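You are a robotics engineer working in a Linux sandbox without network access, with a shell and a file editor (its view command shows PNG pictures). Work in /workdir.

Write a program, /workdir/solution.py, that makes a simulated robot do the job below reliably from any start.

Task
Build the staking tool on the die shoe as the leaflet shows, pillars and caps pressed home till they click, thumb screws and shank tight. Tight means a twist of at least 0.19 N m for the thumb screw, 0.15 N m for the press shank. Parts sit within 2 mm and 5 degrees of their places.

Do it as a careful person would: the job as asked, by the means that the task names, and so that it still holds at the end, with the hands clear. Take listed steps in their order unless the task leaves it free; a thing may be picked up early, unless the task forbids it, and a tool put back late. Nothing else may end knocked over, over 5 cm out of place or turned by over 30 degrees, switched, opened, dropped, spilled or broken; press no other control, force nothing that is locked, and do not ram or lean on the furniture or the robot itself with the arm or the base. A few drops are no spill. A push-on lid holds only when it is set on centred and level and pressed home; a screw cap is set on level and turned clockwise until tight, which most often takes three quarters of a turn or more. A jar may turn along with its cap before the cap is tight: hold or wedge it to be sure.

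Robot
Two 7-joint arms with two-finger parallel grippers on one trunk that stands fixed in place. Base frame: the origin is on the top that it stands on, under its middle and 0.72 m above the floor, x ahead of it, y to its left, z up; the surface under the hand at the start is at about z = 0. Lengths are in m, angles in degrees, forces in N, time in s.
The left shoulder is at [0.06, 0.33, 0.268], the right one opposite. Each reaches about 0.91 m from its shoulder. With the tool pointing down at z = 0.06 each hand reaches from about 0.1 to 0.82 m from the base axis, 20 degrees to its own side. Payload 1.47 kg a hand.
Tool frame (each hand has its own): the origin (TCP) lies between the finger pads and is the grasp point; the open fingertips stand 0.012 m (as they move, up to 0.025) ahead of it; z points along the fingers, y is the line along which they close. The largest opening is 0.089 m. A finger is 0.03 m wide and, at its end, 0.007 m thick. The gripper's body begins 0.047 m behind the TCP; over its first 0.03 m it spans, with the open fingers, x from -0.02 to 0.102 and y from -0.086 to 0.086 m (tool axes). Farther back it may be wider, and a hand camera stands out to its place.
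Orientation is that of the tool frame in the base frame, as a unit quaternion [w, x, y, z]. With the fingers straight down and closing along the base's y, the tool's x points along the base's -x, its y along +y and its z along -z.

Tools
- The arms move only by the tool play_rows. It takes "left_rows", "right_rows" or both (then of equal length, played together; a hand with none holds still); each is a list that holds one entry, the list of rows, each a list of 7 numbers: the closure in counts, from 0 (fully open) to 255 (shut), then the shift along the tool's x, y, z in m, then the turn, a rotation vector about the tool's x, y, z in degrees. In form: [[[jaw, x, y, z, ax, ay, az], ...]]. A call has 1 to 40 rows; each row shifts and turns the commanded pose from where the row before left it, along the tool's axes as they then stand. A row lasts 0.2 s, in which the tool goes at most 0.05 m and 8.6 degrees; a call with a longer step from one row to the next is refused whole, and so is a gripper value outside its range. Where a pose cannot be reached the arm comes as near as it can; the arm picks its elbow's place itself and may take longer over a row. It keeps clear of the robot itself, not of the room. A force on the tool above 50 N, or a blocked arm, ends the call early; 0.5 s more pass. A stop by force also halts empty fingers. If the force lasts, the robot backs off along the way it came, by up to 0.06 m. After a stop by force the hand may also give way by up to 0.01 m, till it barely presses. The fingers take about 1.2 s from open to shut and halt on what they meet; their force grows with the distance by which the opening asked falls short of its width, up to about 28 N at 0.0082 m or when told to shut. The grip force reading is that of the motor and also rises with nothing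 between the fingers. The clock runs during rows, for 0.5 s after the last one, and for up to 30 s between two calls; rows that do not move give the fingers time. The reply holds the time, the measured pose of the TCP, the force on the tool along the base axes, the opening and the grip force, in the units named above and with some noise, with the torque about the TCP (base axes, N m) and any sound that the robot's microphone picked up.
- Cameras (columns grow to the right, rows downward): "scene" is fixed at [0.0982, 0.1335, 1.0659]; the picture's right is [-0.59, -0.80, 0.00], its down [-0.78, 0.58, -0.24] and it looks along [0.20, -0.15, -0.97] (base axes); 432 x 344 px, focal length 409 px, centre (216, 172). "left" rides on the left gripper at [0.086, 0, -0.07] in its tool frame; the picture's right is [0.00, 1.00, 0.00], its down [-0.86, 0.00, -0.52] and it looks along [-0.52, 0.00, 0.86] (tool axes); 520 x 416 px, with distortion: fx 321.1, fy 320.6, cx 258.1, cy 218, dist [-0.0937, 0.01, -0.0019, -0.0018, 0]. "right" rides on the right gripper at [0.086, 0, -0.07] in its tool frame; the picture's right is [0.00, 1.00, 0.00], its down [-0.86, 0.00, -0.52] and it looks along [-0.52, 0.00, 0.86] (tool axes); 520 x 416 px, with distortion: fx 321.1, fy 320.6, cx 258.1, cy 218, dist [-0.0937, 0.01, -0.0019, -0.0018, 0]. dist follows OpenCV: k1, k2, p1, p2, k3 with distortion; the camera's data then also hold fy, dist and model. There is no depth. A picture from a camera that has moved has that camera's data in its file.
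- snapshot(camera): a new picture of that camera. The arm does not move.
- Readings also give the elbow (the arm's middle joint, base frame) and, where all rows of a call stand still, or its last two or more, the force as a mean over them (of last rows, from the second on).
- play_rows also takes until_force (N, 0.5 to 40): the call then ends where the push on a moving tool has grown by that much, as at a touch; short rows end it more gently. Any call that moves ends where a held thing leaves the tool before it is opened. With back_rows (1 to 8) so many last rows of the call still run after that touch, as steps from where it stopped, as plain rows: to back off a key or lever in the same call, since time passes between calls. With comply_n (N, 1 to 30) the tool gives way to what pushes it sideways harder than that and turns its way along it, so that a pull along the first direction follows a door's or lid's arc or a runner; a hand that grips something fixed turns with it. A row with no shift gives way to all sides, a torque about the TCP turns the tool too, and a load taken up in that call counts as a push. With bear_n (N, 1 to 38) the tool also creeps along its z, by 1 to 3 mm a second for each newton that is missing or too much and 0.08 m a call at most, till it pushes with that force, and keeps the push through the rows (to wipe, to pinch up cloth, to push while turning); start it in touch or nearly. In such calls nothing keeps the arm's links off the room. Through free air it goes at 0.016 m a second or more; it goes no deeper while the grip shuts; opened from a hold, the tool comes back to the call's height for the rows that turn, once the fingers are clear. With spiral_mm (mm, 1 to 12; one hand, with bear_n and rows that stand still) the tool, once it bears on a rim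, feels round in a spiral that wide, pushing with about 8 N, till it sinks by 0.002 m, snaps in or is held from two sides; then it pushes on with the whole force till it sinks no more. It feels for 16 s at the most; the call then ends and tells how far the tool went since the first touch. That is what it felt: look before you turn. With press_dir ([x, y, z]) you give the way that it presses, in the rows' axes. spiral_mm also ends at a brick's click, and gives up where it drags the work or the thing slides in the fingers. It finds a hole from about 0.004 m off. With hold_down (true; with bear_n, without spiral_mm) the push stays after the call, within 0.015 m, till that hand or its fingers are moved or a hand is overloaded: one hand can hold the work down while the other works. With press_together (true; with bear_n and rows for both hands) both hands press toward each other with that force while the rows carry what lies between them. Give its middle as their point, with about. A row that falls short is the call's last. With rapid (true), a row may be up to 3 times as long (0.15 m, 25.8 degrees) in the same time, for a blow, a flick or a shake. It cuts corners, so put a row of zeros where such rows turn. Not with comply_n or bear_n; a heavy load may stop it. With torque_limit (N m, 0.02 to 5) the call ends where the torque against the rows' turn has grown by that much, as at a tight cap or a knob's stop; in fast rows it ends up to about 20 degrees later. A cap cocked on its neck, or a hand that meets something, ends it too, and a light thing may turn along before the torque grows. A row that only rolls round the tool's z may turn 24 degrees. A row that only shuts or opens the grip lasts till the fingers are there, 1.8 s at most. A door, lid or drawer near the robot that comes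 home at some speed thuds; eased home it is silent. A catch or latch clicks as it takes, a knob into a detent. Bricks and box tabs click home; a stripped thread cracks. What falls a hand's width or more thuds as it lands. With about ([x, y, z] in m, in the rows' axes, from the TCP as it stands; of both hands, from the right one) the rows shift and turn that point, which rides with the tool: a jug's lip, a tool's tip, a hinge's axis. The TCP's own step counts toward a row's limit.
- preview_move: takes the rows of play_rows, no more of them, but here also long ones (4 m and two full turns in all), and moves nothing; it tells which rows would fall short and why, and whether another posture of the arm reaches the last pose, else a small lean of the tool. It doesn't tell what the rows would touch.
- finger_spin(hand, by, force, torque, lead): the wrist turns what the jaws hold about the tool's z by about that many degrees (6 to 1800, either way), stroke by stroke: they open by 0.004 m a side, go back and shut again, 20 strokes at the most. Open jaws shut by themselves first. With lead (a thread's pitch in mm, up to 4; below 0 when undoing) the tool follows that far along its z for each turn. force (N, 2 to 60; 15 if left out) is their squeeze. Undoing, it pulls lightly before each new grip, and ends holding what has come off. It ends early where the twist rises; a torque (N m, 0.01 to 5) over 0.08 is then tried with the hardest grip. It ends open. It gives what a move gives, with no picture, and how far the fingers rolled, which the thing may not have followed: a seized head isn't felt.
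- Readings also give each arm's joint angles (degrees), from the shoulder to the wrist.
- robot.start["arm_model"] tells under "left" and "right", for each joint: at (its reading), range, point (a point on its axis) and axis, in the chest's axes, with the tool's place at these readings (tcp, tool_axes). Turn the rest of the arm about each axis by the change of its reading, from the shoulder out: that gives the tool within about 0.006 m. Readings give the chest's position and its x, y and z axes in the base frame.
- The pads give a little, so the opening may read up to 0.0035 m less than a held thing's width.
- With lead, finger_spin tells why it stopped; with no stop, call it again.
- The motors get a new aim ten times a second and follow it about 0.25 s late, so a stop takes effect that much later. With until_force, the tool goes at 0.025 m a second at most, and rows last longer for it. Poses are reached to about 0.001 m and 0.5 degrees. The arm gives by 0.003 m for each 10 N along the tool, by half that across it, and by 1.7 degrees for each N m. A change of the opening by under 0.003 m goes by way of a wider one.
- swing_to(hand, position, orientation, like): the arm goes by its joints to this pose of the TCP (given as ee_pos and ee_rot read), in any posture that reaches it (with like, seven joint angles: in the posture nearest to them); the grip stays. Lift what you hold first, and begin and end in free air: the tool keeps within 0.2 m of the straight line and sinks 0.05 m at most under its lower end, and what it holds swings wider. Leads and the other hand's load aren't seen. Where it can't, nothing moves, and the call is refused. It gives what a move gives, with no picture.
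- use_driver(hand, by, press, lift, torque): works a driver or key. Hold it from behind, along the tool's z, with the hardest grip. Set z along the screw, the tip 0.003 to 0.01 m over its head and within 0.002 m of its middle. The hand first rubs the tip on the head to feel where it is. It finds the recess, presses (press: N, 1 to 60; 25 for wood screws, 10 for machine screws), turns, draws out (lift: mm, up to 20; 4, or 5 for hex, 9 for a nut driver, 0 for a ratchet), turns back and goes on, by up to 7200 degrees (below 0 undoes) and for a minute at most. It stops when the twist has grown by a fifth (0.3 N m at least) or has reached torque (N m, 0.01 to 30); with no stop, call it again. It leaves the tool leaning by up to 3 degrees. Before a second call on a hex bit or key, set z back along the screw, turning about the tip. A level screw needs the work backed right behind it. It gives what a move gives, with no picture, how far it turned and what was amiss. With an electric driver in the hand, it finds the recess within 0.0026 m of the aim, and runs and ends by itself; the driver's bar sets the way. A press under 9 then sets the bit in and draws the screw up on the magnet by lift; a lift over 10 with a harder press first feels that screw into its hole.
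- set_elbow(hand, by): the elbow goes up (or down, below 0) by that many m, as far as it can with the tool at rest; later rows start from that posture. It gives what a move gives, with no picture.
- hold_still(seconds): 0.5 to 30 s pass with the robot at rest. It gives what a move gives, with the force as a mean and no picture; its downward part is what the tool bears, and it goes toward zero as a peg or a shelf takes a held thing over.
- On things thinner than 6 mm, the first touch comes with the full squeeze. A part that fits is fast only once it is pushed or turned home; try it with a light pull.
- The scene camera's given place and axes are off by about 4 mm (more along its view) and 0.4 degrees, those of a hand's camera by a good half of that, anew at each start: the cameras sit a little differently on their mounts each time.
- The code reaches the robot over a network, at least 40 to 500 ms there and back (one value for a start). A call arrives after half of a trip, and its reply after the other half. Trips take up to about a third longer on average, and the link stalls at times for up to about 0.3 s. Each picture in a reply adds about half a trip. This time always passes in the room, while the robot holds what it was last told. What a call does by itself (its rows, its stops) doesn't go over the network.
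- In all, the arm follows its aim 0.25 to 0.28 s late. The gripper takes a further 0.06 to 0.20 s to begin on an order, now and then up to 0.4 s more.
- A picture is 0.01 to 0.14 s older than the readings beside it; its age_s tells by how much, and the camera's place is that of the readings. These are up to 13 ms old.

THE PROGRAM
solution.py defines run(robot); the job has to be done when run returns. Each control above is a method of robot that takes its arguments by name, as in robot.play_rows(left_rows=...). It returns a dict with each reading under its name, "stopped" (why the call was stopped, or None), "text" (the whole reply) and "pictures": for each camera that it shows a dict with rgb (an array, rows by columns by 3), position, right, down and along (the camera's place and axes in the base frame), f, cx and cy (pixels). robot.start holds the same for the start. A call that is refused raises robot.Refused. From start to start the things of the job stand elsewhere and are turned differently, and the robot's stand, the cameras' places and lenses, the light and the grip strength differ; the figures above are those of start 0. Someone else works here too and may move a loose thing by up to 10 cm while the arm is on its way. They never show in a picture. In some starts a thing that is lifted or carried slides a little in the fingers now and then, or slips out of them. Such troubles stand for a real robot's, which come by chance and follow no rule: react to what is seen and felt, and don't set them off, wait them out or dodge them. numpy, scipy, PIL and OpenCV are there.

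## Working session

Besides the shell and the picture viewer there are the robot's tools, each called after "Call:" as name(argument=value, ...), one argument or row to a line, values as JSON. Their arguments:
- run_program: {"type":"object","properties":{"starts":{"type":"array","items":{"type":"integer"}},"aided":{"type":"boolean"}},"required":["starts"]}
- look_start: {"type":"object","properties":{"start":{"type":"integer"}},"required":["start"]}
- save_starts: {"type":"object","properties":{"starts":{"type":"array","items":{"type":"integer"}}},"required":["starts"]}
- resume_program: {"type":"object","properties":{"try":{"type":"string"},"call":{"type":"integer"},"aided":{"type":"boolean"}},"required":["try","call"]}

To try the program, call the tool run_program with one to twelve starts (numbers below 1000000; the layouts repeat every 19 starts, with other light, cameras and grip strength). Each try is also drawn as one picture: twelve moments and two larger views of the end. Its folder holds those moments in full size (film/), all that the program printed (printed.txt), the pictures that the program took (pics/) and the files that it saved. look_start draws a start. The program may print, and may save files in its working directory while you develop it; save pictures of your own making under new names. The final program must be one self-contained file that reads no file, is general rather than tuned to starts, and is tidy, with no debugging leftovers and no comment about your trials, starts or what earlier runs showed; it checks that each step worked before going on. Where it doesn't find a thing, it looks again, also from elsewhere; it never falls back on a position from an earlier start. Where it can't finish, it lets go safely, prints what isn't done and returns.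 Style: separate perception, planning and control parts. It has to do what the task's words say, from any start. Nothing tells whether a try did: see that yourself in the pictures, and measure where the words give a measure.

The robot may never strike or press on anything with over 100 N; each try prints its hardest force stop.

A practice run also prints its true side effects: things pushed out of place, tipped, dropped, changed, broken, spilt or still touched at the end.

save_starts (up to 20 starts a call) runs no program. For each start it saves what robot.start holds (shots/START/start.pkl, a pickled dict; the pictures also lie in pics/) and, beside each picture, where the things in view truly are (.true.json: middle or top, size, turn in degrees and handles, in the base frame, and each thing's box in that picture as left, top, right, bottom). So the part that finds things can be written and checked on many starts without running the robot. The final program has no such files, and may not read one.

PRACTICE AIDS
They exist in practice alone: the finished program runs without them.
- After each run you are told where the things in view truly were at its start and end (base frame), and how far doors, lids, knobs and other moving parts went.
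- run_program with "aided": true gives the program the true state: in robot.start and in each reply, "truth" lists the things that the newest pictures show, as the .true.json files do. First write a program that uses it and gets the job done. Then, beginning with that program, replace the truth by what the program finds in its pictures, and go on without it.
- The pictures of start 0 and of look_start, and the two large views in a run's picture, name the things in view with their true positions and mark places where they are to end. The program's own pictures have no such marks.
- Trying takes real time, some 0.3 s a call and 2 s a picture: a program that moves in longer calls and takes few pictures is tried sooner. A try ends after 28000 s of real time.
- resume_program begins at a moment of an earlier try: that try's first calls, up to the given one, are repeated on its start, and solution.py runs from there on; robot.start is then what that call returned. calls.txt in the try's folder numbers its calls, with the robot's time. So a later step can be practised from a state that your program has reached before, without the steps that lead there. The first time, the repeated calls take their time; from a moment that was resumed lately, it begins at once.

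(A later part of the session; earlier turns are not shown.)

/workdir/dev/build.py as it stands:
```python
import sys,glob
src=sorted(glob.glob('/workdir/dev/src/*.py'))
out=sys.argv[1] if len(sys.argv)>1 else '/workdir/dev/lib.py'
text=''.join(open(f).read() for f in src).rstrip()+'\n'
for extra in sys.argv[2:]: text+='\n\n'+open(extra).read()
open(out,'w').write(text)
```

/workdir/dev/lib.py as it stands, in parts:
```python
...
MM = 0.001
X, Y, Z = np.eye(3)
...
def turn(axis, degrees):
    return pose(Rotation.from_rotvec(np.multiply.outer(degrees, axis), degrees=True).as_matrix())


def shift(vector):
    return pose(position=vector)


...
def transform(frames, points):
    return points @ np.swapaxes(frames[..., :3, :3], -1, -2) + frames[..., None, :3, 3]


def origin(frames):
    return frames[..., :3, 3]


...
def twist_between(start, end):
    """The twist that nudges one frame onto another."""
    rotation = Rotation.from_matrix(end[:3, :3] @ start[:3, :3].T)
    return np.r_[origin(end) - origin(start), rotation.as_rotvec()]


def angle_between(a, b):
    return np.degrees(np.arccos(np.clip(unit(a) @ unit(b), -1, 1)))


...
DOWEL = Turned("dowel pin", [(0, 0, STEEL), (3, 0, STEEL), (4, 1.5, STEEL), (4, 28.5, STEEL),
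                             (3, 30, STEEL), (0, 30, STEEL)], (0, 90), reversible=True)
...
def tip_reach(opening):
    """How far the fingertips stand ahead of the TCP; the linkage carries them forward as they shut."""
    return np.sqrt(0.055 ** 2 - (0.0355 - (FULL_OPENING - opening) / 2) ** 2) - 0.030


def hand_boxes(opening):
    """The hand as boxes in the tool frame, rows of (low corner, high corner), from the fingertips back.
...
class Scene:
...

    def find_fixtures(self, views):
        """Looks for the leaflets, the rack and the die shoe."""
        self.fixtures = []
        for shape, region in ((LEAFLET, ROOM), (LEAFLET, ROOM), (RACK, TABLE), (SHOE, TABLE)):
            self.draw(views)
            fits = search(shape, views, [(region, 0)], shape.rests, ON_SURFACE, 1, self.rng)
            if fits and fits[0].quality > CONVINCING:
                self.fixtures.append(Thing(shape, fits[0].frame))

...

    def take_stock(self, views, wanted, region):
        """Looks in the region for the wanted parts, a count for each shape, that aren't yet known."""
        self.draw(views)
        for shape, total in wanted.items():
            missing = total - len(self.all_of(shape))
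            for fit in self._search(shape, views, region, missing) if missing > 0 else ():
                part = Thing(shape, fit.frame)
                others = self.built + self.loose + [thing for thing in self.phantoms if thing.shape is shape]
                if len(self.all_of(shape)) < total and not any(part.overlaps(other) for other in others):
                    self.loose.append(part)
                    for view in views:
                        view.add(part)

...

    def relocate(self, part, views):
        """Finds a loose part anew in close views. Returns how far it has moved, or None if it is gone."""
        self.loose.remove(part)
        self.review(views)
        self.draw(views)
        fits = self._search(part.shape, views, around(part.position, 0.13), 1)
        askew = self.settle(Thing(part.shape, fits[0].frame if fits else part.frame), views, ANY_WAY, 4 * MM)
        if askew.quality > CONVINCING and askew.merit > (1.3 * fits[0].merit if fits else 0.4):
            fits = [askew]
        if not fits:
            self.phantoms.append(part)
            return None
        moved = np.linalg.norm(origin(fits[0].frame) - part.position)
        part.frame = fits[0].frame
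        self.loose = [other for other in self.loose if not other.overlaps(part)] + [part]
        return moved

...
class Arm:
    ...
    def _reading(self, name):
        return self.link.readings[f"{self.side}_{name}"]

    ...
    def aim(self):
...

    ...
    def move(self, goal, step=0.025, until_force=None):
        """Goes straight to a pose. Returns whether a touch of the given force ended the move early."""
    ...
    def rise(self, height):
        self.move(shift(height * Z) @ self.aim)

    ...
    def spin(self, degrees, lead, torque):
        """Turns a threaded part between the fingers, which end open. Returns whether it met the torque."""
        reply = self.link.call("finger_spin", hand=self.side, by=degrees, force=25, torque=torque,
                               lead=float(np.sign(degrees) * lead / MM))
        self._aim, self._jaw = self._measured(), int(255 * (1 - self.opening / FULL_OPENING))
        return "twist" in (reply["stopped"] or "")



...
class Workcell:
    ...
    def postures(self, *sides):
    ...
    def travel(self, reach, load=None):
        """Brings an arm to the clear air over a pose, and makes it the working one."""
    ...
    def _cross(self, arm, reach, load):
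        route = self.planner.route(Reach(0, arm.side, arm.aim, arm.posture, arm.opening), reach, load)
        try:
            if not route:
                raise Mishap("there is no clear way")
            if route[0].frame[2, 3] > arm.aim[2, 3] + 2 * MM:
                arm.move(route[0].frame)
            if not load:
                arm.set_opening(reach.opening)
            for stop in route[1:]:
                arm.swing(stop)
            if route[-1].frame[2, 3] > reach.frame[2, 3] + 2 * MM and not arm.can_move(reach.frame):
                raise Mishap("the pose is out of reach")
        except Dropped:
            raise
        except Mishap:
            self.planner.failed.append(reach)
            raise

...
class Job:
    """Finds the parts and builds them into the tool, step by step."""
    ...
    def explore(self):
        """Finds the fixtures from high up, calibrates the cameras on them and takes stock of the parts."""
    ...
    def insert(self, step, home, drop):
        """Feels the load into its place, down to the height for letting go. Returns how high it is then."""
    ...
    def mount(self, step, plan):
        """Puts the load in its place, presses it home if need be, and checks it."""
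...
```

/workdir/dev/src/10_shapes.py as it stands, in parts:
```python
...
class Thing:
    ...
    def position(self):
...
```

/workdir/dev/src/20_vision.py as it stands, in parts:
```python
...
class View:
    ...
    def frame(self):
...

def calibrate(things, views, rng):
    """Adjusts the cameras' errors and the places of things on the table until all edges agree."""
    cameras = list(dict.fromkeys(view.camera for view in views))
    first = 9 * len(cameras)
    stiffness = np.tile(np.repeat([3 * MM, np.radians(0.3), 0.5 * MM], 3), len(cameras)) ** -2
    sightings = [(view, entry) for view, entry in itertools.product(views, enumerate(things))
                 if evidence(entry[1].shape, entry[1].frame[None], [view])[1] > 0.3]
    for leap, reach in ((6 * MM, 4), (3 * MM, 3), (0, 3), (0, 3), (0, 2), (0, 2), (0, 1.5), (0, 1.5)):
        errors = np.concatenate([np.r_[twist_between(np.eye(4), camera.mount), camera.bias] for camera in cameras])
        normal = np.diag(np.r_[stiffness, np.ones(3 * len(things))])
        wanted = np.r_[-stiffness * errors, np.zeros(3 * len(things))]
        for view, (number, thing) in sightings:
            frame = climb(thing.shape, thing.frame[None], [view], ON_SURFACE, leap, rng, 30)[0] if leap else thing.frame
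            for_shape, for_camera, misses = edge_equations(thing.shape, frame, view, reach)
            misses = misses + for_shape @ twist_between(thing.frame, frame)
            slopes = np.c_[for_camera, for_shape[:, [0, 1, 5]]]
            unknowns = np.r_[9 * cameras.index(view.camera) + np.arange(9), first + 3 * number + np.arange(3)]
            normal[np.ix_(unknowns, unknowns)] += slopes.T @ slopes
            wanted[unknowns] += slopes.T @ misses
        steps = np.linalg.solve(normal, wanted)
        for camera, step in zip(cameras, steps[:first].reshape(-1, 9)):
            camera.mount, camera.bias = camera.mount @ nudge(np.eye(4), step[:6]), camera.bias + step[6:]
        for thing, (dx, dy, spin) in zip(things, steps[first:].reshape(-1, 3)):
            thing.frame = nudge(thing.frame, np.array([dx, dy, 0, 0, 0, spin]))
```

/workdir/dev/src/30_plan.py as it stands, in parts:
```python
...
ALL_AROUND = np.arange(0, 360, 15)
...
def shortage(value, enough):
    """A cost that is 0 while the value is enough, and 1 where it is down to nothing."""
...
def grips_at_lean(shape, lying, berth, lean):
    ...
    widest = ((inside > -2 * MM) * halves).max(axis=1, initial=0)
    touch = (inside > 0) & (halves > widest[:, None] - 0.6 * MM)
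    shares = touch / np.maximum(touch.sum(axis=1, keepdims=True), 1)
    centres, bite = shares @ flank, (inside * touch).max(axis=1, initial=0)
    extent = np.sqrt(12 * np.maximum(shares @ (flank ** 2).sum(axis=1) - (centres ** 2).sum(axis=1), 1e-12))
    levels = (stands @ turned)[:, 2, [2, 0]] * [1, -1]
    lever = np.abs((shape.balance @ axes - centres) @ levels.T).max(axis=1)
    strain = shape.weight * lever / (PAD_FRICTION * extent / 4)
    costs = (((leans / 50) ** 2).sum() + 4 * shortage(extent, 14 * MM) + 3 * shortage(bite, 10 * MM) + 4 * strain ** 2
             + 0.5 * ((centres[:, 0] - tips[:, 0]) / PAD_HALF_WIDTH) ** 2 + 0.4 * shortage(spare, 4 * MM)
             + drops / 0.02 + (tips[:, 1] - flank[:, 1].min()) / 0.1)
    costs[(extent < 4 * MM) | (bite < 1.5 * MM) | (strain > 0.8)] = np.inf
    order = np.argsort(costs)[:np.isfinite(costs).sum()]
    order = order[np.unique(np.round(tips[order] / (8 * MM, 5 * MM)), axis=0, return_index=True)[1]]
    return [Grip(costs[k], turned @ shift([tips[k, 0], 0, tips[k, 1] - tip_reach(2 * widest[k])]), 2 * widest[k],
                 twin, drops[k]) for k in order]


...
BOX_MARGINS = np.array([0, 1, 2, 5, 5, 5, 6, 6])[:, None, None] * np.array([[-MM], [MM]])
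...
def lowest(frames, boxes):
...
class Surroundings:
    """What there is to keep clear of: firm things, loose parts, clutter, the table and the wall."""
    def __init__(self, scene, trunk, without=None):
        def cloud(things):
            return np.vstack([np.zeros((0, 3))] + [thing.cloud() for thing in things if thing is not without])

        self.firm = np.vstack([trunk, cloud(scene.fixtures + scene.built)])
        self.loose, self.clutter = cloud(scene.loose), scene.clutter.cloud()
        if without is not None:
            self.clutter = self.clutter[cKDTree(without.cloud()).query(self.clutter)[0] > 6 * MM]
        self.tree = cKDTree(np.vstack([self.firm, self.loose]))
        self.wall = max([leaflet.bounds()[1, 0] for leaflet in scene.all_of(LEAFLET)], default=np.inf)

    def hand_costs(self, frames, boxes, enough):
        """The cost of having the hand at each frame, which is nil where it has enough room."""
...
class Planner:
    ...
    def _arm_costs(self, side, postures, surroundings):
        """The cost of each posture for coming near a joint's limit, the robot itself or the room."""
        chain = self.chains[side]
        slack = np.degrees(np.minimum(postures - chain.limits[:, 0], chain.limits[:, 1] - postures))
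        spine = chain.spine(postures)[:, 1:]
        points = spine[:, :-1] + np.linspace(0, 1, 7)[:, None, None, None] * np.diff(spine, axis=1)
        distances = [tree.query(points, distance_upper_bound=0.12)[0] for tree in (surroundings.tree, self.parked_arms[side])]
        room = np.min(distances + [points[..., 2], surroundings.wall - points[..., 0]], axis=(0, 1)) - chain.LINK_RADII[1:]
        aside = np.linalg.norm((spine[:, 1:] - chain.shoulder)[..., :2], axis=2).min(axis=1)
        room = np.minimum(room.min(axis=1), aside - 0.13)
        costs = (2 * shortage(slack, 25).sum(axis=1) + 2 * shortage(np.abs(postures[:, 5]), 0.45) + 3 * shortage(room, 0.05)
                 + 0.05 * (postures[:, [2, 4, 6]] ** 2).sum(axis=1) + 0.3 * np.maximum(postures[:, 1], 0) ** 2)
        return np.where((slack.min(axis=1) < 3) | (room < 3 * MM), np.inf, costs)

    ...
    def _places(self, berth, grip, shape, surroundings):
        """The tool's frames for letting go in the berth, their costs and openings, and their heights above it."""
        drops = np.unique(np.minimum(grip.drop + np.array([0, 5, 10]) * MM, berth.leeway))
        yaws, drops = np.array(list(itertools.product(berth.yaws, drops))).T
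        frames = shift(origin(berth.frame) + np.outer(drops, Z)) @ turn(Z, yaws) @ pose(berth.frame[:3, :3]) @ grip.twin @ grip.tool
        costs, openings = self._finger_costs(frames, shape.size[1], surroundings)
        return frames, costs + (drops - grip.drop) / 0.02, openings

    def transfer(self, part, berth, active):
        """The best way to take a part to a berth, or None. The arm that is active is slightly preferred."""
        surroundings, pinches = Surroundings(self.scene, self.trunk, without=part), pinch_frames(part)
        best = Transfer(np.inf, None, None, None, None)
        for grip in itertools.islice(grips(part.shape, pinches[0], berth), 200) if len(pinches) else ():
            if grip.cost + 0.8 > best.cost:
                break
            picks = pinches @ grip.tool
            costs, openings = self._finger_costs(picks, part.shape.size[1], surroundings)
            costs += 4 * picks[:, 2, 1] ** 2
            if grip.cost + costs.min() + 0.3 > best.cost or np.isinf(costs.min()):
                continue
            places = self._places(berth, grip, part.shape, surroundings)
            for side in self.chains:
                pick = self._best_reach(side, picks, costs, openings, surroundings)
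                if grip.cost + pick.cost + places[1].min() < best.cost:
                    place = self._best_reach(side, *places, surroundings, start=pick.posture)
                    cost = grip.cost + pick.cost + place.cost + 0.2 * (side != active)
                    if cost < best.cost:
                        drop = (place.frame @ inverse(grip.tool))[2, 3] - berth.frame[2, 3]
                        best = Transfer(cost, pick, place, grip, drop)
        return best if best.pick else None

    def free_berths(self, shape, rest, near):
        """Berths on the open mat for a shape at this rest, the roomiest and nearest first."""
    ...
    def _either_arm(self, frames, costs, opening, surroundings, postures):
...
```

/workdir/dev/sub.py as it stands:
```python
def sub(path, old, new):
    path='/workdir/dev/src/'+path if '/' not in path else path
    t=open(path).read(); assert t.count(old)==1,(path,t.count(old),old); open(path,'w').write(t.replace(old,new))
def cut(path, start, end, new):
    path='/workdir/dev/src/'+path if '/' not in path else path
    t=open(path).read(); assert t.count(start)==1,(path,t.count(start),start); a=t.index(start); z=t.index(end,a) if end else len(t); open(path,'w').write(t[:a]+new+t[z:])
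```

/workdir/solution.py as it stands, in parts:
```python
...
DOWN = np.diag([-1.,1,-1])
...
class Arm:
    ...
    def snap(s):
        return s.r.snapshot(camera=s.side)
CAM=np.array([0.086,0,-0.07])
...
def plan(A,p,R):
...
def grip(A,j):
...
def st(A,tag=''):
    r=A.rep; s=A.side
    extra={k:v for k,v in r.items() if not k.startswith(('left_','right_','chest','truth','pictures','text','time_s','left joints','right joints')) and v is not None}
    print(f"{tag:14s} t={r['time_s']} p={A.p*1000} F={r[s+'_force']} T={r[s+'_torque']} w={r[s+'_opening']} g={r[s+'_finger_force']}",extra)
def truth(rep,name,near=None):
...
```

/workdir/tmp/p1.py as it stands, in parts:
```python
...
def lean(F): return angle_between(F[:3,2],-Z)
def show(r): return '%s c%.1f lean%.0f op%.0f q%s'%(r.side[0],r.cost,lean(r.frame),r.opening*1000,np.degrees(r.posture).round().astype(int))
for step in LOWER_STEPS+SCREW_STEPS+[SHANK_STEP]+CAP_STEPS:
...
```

```bash
cd /workdir; python - <<'E'
import sys; sys.path.insert(0,'dev')
from sub import *
p='30_plan.py'
sub(p,'''    costs = (((leans / 50) ** 2).sum() + 4''','''    costs = (((leans / 50) ** 2).sum() + 0.7 * (leans[1] > 1) + 4''')
sub(p,'''             + drops / 0.02 + (tips''','''             + drops / 0.02 + 0.4 * (drops > 0) + (tips''')
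sub(p,'2 * shortage(np.abs(postures[:, 5]), 0.45)','shortage(np.abs(postures[:, 5]), 0.35)')
sub(p,'costs + (drops - grip.drop) / 0.02, openings','costs + (drops - grip.drop) / 0.01, openings')
E
cat > dev/hook.py <<'E'
# ---- development tracing -------------------------------------------------------------------------
import sys, pickle, time, traceback, os, resource
np.set_printoptions(precision=1, suppress=True, linewidth=200)
_J = {}


class Rec:
    def __init__(s, robot):
        s._r = robot; s.start = robot.start; s.Refused = robot.Refused; s.n = 0; s.t = 0; s.truth = []
        s._f = open('log.pkl', 'wb'); s._dump('start', {}, robot.start)

    def _dump(s, n, k, rep):
        pickle.dump((n, k, rep), s._f); s._f.flush()

    def __getattr__(s, n):
        f = getattr(s._r, n)

        def g(**k):
            rep = f(**k); s.n += 1; s.t = rep.get('time_s', s.t); out = dict(rep)
            if n == 'snapshot':
                s.truth = rep.get('truth', []); j = _J['job']; sc = j.scene
                out['state'] = dict(things=[(t.shape.name, t.frame.copy(), kind) for kind in ('fixtures', 'built', 'loose') for t in getattr(sc, kind)],
                                    cams={a.side: (a.camera.mount.copy(), a.camera.bias.copy()) for a in j.cell.arms.values()},
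                                    load=j.load and (j.load.shape.name, j.load.frame.copy()))
            if rep.get('heard'): say('      heard', rep['heard'])
            if any('out of reach' in key for key in rep): say('      OUT OF REACH', n)
            if n == 'finger_spin': say('      spin', k['by'], rep['stopped'], rep.get('fingers rolled'), 'z %.1f' % (rep[k['hand'] + '_ee_pos'][2] * 1000), 'w', rep[k['hand'] + '_opening'])
            s._dump(n, k, out); return rep
        return g


def say(*a):
    r = _J['rec']; print('[%d %.0fs c%.0f]' % (r.n, r.t, time.process_time()), *a)


def _vs(shape, frame):
    ts = [t for t in _J['rec'].truth if t['name'] == shape.name]
    if not ts: return ''
    t = min(ts, key=lambda t: np.linalg.norm(np.array(t['centre']) - origin(frame)))
    return 'est-true %s tilt %.0f/%s' % ((origin(frame) - t['centre']) * 1000, angle_between(frame[:3, 2], Z), t['tilt'])


def _wrap(cls, name, show):
    f = getattr(cls, name)

    def g(*a, **k):
        r = f(*a, **k)
        try: text = show(r, *a, **k)
        except Exception as e: text = 'show failed %r' % e
        if text: say('   ', name, text)
        return r
    setattr(cls, name, g)


def _reach(r): return '%s c%.1f lean%.0f op%.0f q%s' % (r.side[0], r.cost, angle_between(r.frame[:3, 2], -Z), r.opening * 1000, np.degrees(r.posture).round().astype(int))
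def _th(t): return '%s%s t%.0f' % (t.shape.name.split()[-1], (t.position[:3] * 1000).round().astype(int), angle_between(t.axis, Z))
_wrap(Scene, 'find_fixtures', lambda r, s, v: ' '.join(_th(t) + ' y%.1f' % np.degrees(np.arctan2(t.frame[1, 0], t.frame[0, 0])) for t in s.fixtures))
_wrap(Scene, 'calibrate', lambda r, s, v: ' '.join(_th(t) for t in s.fixtures) + str([np.r_[twist_between(np.eye(4), a.camera.mount), a.camera.bias] * np.repeat([1000, 57.3, 1000], 3) for a in _J['job'].cell.arms.values()]))
_wrap(Scene, 'take_stock', lambda r, s, v, w, reg: '%d views: ' % len(v) + ' '.join(_th(t) for t in s.loose if t.shape in w))
_wrap(Scene, 'relocate', lambda r, s, p, v: '%s moved %s %s' % (_th(p), r and round(r * 1000, 1), _vs(p.shape, p.frame)))
_wrap(Scene, 'settle', lambda r, s, t, v, f, reach: '%s m%.2f q%.2f d%s r%.1f %s' % (t.shape.name.split()[-1], r.merit, r.quality, (origin(r.frame) - t.position) * 1000, angle_between(r.frame[:3, 2], t.axis), _vs(t.shape, r.frame)))
_wrap(Planner, 'transfer', lambda r, s, p, b, a: r and 'cost %.1f grip c%.1f tip%s drop%.1f | %s | %s' % (r.cost, r.grip.cost, transform(r.grip.tool, tip_reach(r.grip.width) * Z[None])[0][[0, 2]] * 1000, r.drop * 1000, _reach(r.pick), _reach(r.place)) or 'NONE')
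_wrap(Job, 'pick', lambda r, s, p, plan: 'opening %.1f of %.1f' % (s.cell.arm.opening * 1000, plan.grip.width * 1000))
_wrap(Arm, 'push', lambda r, s, goal, *a: 'touched %s short by %.1f F%s' % (r, (s.aim[2, 3] - goal[2, 3]) * 1000, np.array(s._reading('force'))))
_wrap(Job, 'insert', lambda r, *a: 'height %.1f' % (r * 1000))
_wrap(Job, 'press', lambda r, s, p, f: 'force %s height %.1f' % (f, r * 1000))


def run(robot):
    real = sys.stdout
    sys.stdout = open('out.txt', 'w', buffering=1)
    _J['rec'] = Rec(robot); job = _J['job'] = Job(_J['rec'])
    try:
        globals().get('experiment', lambda job: job.run())(job)
    except Exception:
        traceback.print_exc(file=sys.stdout); traceback.print_exc(limit=-2, file=real)
    say('end; rss MB', resource.getrusage(resource.RUSAGE_SELF).ru_maxrss // 1024)
    sys.stdout = real
    print('left', len(job.tasks), 'troubles', open('out.txt').read().count('Trouble'))
E
cat > tmp/e1.py <<'E'
def experiment(job):
    job.explore()
    # finger corner geometry: touch the mat with the tool leaned
    cell=job.cell
    b=next(job.planner.free_berths(DOWEL,np.eye(4),np.array([0.35,-0.3,0])))
    spot=origin(b.frame)*[1,1,0]
    for lean,op in ((0,0.01),(15,0.01),(30,0.01),(45,0.01),(60,0.01),(-15,0.01),(0,0.04),(0,0.0)):
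        fr=shift(spot+0.03*Z)@turn(Z,ALL_AROUND)@turn(Y,-lean)@DOWN@shift(-tip_reach(op)*Z)
        su=Surroundings(job.scene,job.planner.trunk)
        r=job.planner._either_arm(fr,su.hand_costs(fr,hand_boxes(op)+BOX_MARGINS,0.02),op,su,cell.postures())
        if r is None: continue
        cell.travel(r); arm=cell.arm; arm.move(r.frame)
        t=arm.move(shift(-0.045*Z)@r.frame,1.5*MM,until_force=3)
        say('lean',lean,op,arm.opening,t,'model lowest',lowest(arm.frame,hand_boxes(op)[:1])*1000,'all',lowest(arm.frame,hand_boxes(op))*1000,arm._reading('force'))
        arm.rise(0.03)
E
python dev/build.py solution.py dev/hook.py tmp/e1.py; python dev/build.py
```

```text
(no output)
```

Call:
run_program(
  starts=[0,1,5,17],
  aided=true,
)

```text
start 0: the program ran to its end; ended at 169 s after 86 calls; force stops 0; side effects: none; picture: runs/011_start0/film.png
truly, at the start (base frame, m): anvil block middle [0.424, -0.009, 0.008], turned 169.0 degrees; punch plate middle [0.429, -0.344, 0.006], turned -71.0 degrees; backing plate middle [0.28, -0.35, 0.008], turned 39.0 degrees; dowel pin middle [0.569, 0.206, 0.015], turned 123.0 degrees; stop post middle [0.416, -0.142, 0.029], turned -15.0 degrees; die spring middle [0.192, -0.014, 0.024], turned -108.0 degrees; staking punch middle [0.209, 0.367, 0.004], turned 62.0 degrees; dowel pin middle [0.295, 0.333, 0.015], turned -110.0 degrees; stop post middle [0.49, 0.263, 0.029], turned 170.0 degrees; die spring middle [0.299, -0.457, 0.024], turned -134.0 degrees; staking punch middle [0.459, 0.054, 0.004], turned -48.0 degrees; guide pillar middle [0.423, 0.285, 0.05], turned -90.0 degrees; thumb screw middle [0.46, 0.127, 0.02], turned 23.0 degrees; pillar cap middle [0.069, -0.194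, 0.008], turned 174.0 degrees; guide pillar middle [0.423, 0.235, 0.05], turned -90.0 degrees; thumb screw middle [0.253, 0.117, 0.02], turned 132.0 degrees
truly, at the end (base frame, m): anvil block middle [0.424, -0.009, 0.008], turned 169.0 degrees; punch plate middle [0.429, -0.344, 0.006], turned -71.0 degrees; dowel pin middle [0.569, 0.206, 0.015], turned 123.0 degrees; stop post middle [0.416, -0.142, 0.029], turned -15.0 degrees; die spring middle [0.192, -0.014, 0.024], turned -108.0 degrees; staking punch middle [0.209, 0.367, 0.004], turned 62.0 degrees; stop post middle [0.49, 0.263, 0.029], turned 170.0 degrees; staking punch middle [0.459, 0.054, 0.004], turned -48.0 degrees; guide pillar middle [0.423, 0.285, 0.05], turned -90.0 degrees; thumb screw middle [0.46, 0.127, 0.02], turned 23.0 degrees; pillar cap middle [0.069, -0.194, 0.008], turned 174.0 degrees; guide pillar middle [0.423, 0.235, 0.05], turned -90.0 degrees; thumb screw middle [0.253, 0.117, 0.02], turned 132.0 degrees; press shank middle [0.198, -0.069, 0.028], turned 32.0 degrees; narrow yellow plug middle [0.288, -0.765, 0.004], turned 0.0 degrees; wide yellow plug middle [0.333, -0.767, 0.005], turned 0.0 degrees
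Traceback (most recent call last):
Refused: it found no way there; nothing moved

The above exception was the direct cause of the following exception:

Traceback (most recent call last):
  File "solution.py", line 1484, in swing
    self._check(self.link.call("swing_to", hand=self.side, position=origin(goal).tolist(), orientation=[w, x, y, z],
                ~~~~~~~~~~~~~~^^^^^^^^^^^^^^^^^^^^^^^^^^^^^^^^^^^^^^^^^^^^^^^^^^^^^^^^^^^^^^^^^^^^^^^^^^^^^^^^^^^^^^
  File "solution.py", line 1389, in call
    raise Mishap(f"the robot refused: {refusal}") from refusal
<run_path>.Mishap: the robot refused: it found no way there; nothing moved
left 21 troubles 0

start 1: the program ran to its end; ended at 282 s after 152 calls; force stops 0; side effects: none; picture: runs/011_start1/film.png
truly, at the start (base frame, m): anvil block middle [0.406, -0.064, 0.008], turned 154.0 degrees; punch plate middle [0.505, -0.2, 0.006], turned -162.0 degrees; backing plate middle [0.379, 0.035, 0.008], turned -84.0 degrees; dowel pin middle [0.593, 0.366, 0.015], turned 34.0 degrees; stop post middle [0.205, 0.448, 0.029], turned -124.0 degrees; die spring middle [0.304, 0.034, 0.024], turned -85.0 degrees; staking punch middle [0.452, 0.149, 0.004], turned 171.0 degrees; dowel pin middle [0.24, 0.376, 0.015], turned -157.0 degrees; stop post middle [0.557, 0.56, 0.029], turned -25.0 degrees; staking punch middle [0.201, 0.208, 0.004], turned -15.0 degrees; guide pillar middle [0.423, 0.535, 0.05], turned -90.0 degrees; thumb screw middle [0.43, 0.234, 0.02], turned -25.0 degrees; pillar cap middle [0.214, 0.071, 0.008], turned -124.0 degrees; guide pillar middle [0.423, 0.485, 0.05], turned -90.0 degrees; thumb screw middle [0.377, 0.253, 0.02], turned 100.0 degrees; press shank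 middle [0.49, 0.397, 0.012], turned -86.0 degrees
truly, at the end (base frame, m): anvil block middle [0.406, -0.064, 0.008], turned 154.0 degrees; punch plate middle [0.505, -0.2, 0.006], turned -162.0 degrees; backing plate middle [0.379, 0.035, 0.008], turned -84.0 degrees; dowel pin middle [0.593, 0.366, 0.015], turned 34.0 degrees; stop post middle [0.205, 0.448, 0.029], turned -124.0 degrees; die spring middle [0.304, 0.034, 0.024], turned -85.0 degrees; staking punch middle [0.452, 0.149, 0.004], turned 171.0 degrees; dowel pin middle [0.24, 0.376, 0.015], turned -157.0 degrees; stop post middle [0.557, 0.56, 0.029], turned -25.0 degrees; staking punch middle [0.201, 0.208, 0.004], turned -15.0 degrees; guide pillar middle [0.423, 0.535, 0.05], turned -90.0 degrees; thumb screw middle [0.43, 0.234, 0.02], turned -25.0 degrees; pillar cap middle [0.214, 0.071, 0.008], turned -124.0 degrees; guide pillar middle [0.423, 0.485, 0.05], turned -90.0 degrees; thumb screw middle [0.377, 0.253, 0.02], turned 100.0 degrees; pillar cap middle [0.154, 0.186, 0.008], turned -156.0 degrees
left 21 troubles 0

start 5: the program ran to its end; ended at 221 s after 125 calls; force stops 0; side effects: none; picture: runs/011_start5/film.png
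truly, at the start (base frame, m): anvil block middle [0.285, -0.343, 0.008], turned -176.0 degrees; punch plate middle [0.367, -0.108, 0.006], turned 174.0 degrees; backing plate middle [0.137, 0.129, 0.008], turned -72.0 degrees; dowel pin middle [0.383, 0.089, 0.015], turned 99.0 degrees; die spring middle [0.115, -0.058, 0.024], turned 127.0 degrees; staking punch middle [0.428, 0.122, 0.004], turned 166.0 degrees; stop post middle [0.434, 0.359, 0.029], turned -117.0 degrees; die spring middle [0.283, -0.021, 0.024], turned 9.0 degrees; staking punch middle [0.401, 0.026, 0.004], turned 171.0 degrees; guide pillar middle [0.373, 0.485, 0.05], turned -90.0 degrees; pillar cap middle [0.328, -0.198, 0.008], turned 66.0 degrees; guide pillar middle [0.373, 0.435, 0.05], turned -90.0 degrees; thumb screw middle [0.268, 0.268, 0.008], turned 175.0 degrees; pillar cap middle [0.345, 0.087, 0.008], turned -4.0 degrees; press shank middle [0.397, 0.576, 0.028], turned 176.0 degrees; leaflet middle [0.577, 0.15, 0.133], turned -90.0 degrees
truly, at the end (base frame, m): anvil block middle [0.285, -0.343, 0.008], turned -176.0 degrees; punch plate middle [0.367, -0.108, 0.006], turned 174.0 degrees; backing plate middle [0.137, 0.129, 0.008], turned -72.0 degrees; dowel pin middle [0.383, 0.089, 0.015], turned 99.0 degrees; die spring middle [0.115, -0.058, 0.024], turned 127.0 degrees; staking punch middle [0.428, 0.122, 0.004], turned 166.0 degrees; stop post middle [0.434, 0.359, 0.029], turned -117.0 degrees; die spring middle [0.283, -0.021, 0.024], turned 9.0 degrees; staking punch middle [0.401, 0.026, 0.004], turned 171.0 degrees; guide pillar middle [0.373, 0.485, 0.05], turned -90.0 degrees; thumb screw middle [0.179, 0.298, 0.02], turned -106.0 degrees; pillar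 cap middle [0.328, -0.198, 0.008], turned 66.0 degrees; guide pillar middle [0.373, 0.435, 0.05], turned -90.0 degrees; thumb screw middle [0.268, 0.268, 0.008], turned 175.0 degrees; pillar cap middle [0.345, 0.087, 0.008], turned -4.0 degrees; press shank middle [0.397, 0.576, 0.028], turned 176.0 degrees
left 21 troubles 0

start 17: the program ran to its end; ended at 236 s after 130 calls; force stops 0; side effects: none; picture: runs/011_start17/film.png
truly, at the start (base frame, m): anvil block middle [0.273, -0.113, 0.008], turned 104.0 degrees; punch plate middle [0.416, 0.038, 0.006], turned -105.0 degrees; backing plate middle [0.218, -0.269, 0.008], turned 142.0 degrees; dowel pin middle [0.444, 0.284, 0.015], turned -40.0 degrees; stop post middle [0.327, 0.102, 0.029], turned -116.0 degrees; die spring middle [0.391, 0.164, 0.024], turned 67.0 degrees; staking punch middle [0.184, 0.284, 0.004], turned -13.0 degrees; stop post middle [0.318, 0.442, 0.034], turned -138.0 degrees; die spring middle [0.131, -0.187, 0.024], turned -108.0 degrees; staking punch middle [0.362, 0.214, 0.004], turned 68.0 degrees; guide pillar middle [0.373, 0.485, 0.05], turned -90.0 degrees; thumb screw middle [0.501, 0.461, 0.02], turned 73.0 degrees; pillar cap middle [0.437, -0.179, 0.008], turned 164.0 degrees; guide pillar middle [0.373, 0.435, 0.05], turned -90.0 degrees; thumb screw middle [0.158, 0.072, 0.02], turned -108.0 degrees; pillar cap middle [0.082, 0.007, 0.008], turned -27.0 degrees
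truly, at the end (base frame, m): anvil block middle [0.273, -0.113, 0.008], turned 104.0 degrees; punch plate middle [0.416, 0.038, 0.006], turned -105.0 degrees; backing plate middle [0.218, -0.269, 0.008], turned 142.0 degrees; dowel pin middle [0.444, 0.284, 0.015], turned -40.0 degrees; stop post middle [0.327, 0.102, 0.029], turned -116.0 degrees; die spring middle [0.391, 0.164, 0.024], turned 67.0 degrees; staking punch middle [0.184, 0.284, 0.004], turned -13.0 degrees; dowel pin middle [0.136, 0.264, 0.015], turned -11.0 degrees; stop post middle [0.318, 0.442, 0.034], turned -138.0 degrees; die spring middle [0.131, -0.187, 0.024], turned -108.0 degrees; staking punch middle [0.362, 0.215, 0.005], turned 68.0 degrees; guide pillar middle [0.373, 0.485, 0.05], turned -90.0 degrees; thumb screw middle [0.501, 0.461, 0.02], turned 73.0 degrees; guide pillar middle [0.373, 0.435, 0.05], turned -90.0 degrees; thumb screw middle [0.158, 0.072, 0.02], turned -108.0 degrees; pillar cap middle [0.082, 0.007, 0.008], turned -27.0 degrees
left 21 troubles 0
```

```bash
cd /workdir; wc -l dev/src/*; ls runs | tail -20
```

```text
   97 dev/src/00_head.py
  272 dev/src/10_shapes.py
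  102 dev/src/15_body.py
  436 dev/src/20_vision.py
  140 dev/src/25_scene.py
  316 dev/src/30_plan.py
  137 dev/src/40_control.py
  432 dev/src/50_job.py
 1932 total
007_start2
007_start3
007_start5
007_start6
008_start0
008_start16
008_start2
008_start5
008_start6
009_start2
009_start3
010_start1
010_start2
010_start3
010_start4
010_start5
011_start0
011_start1
011_start17
011_start5
```

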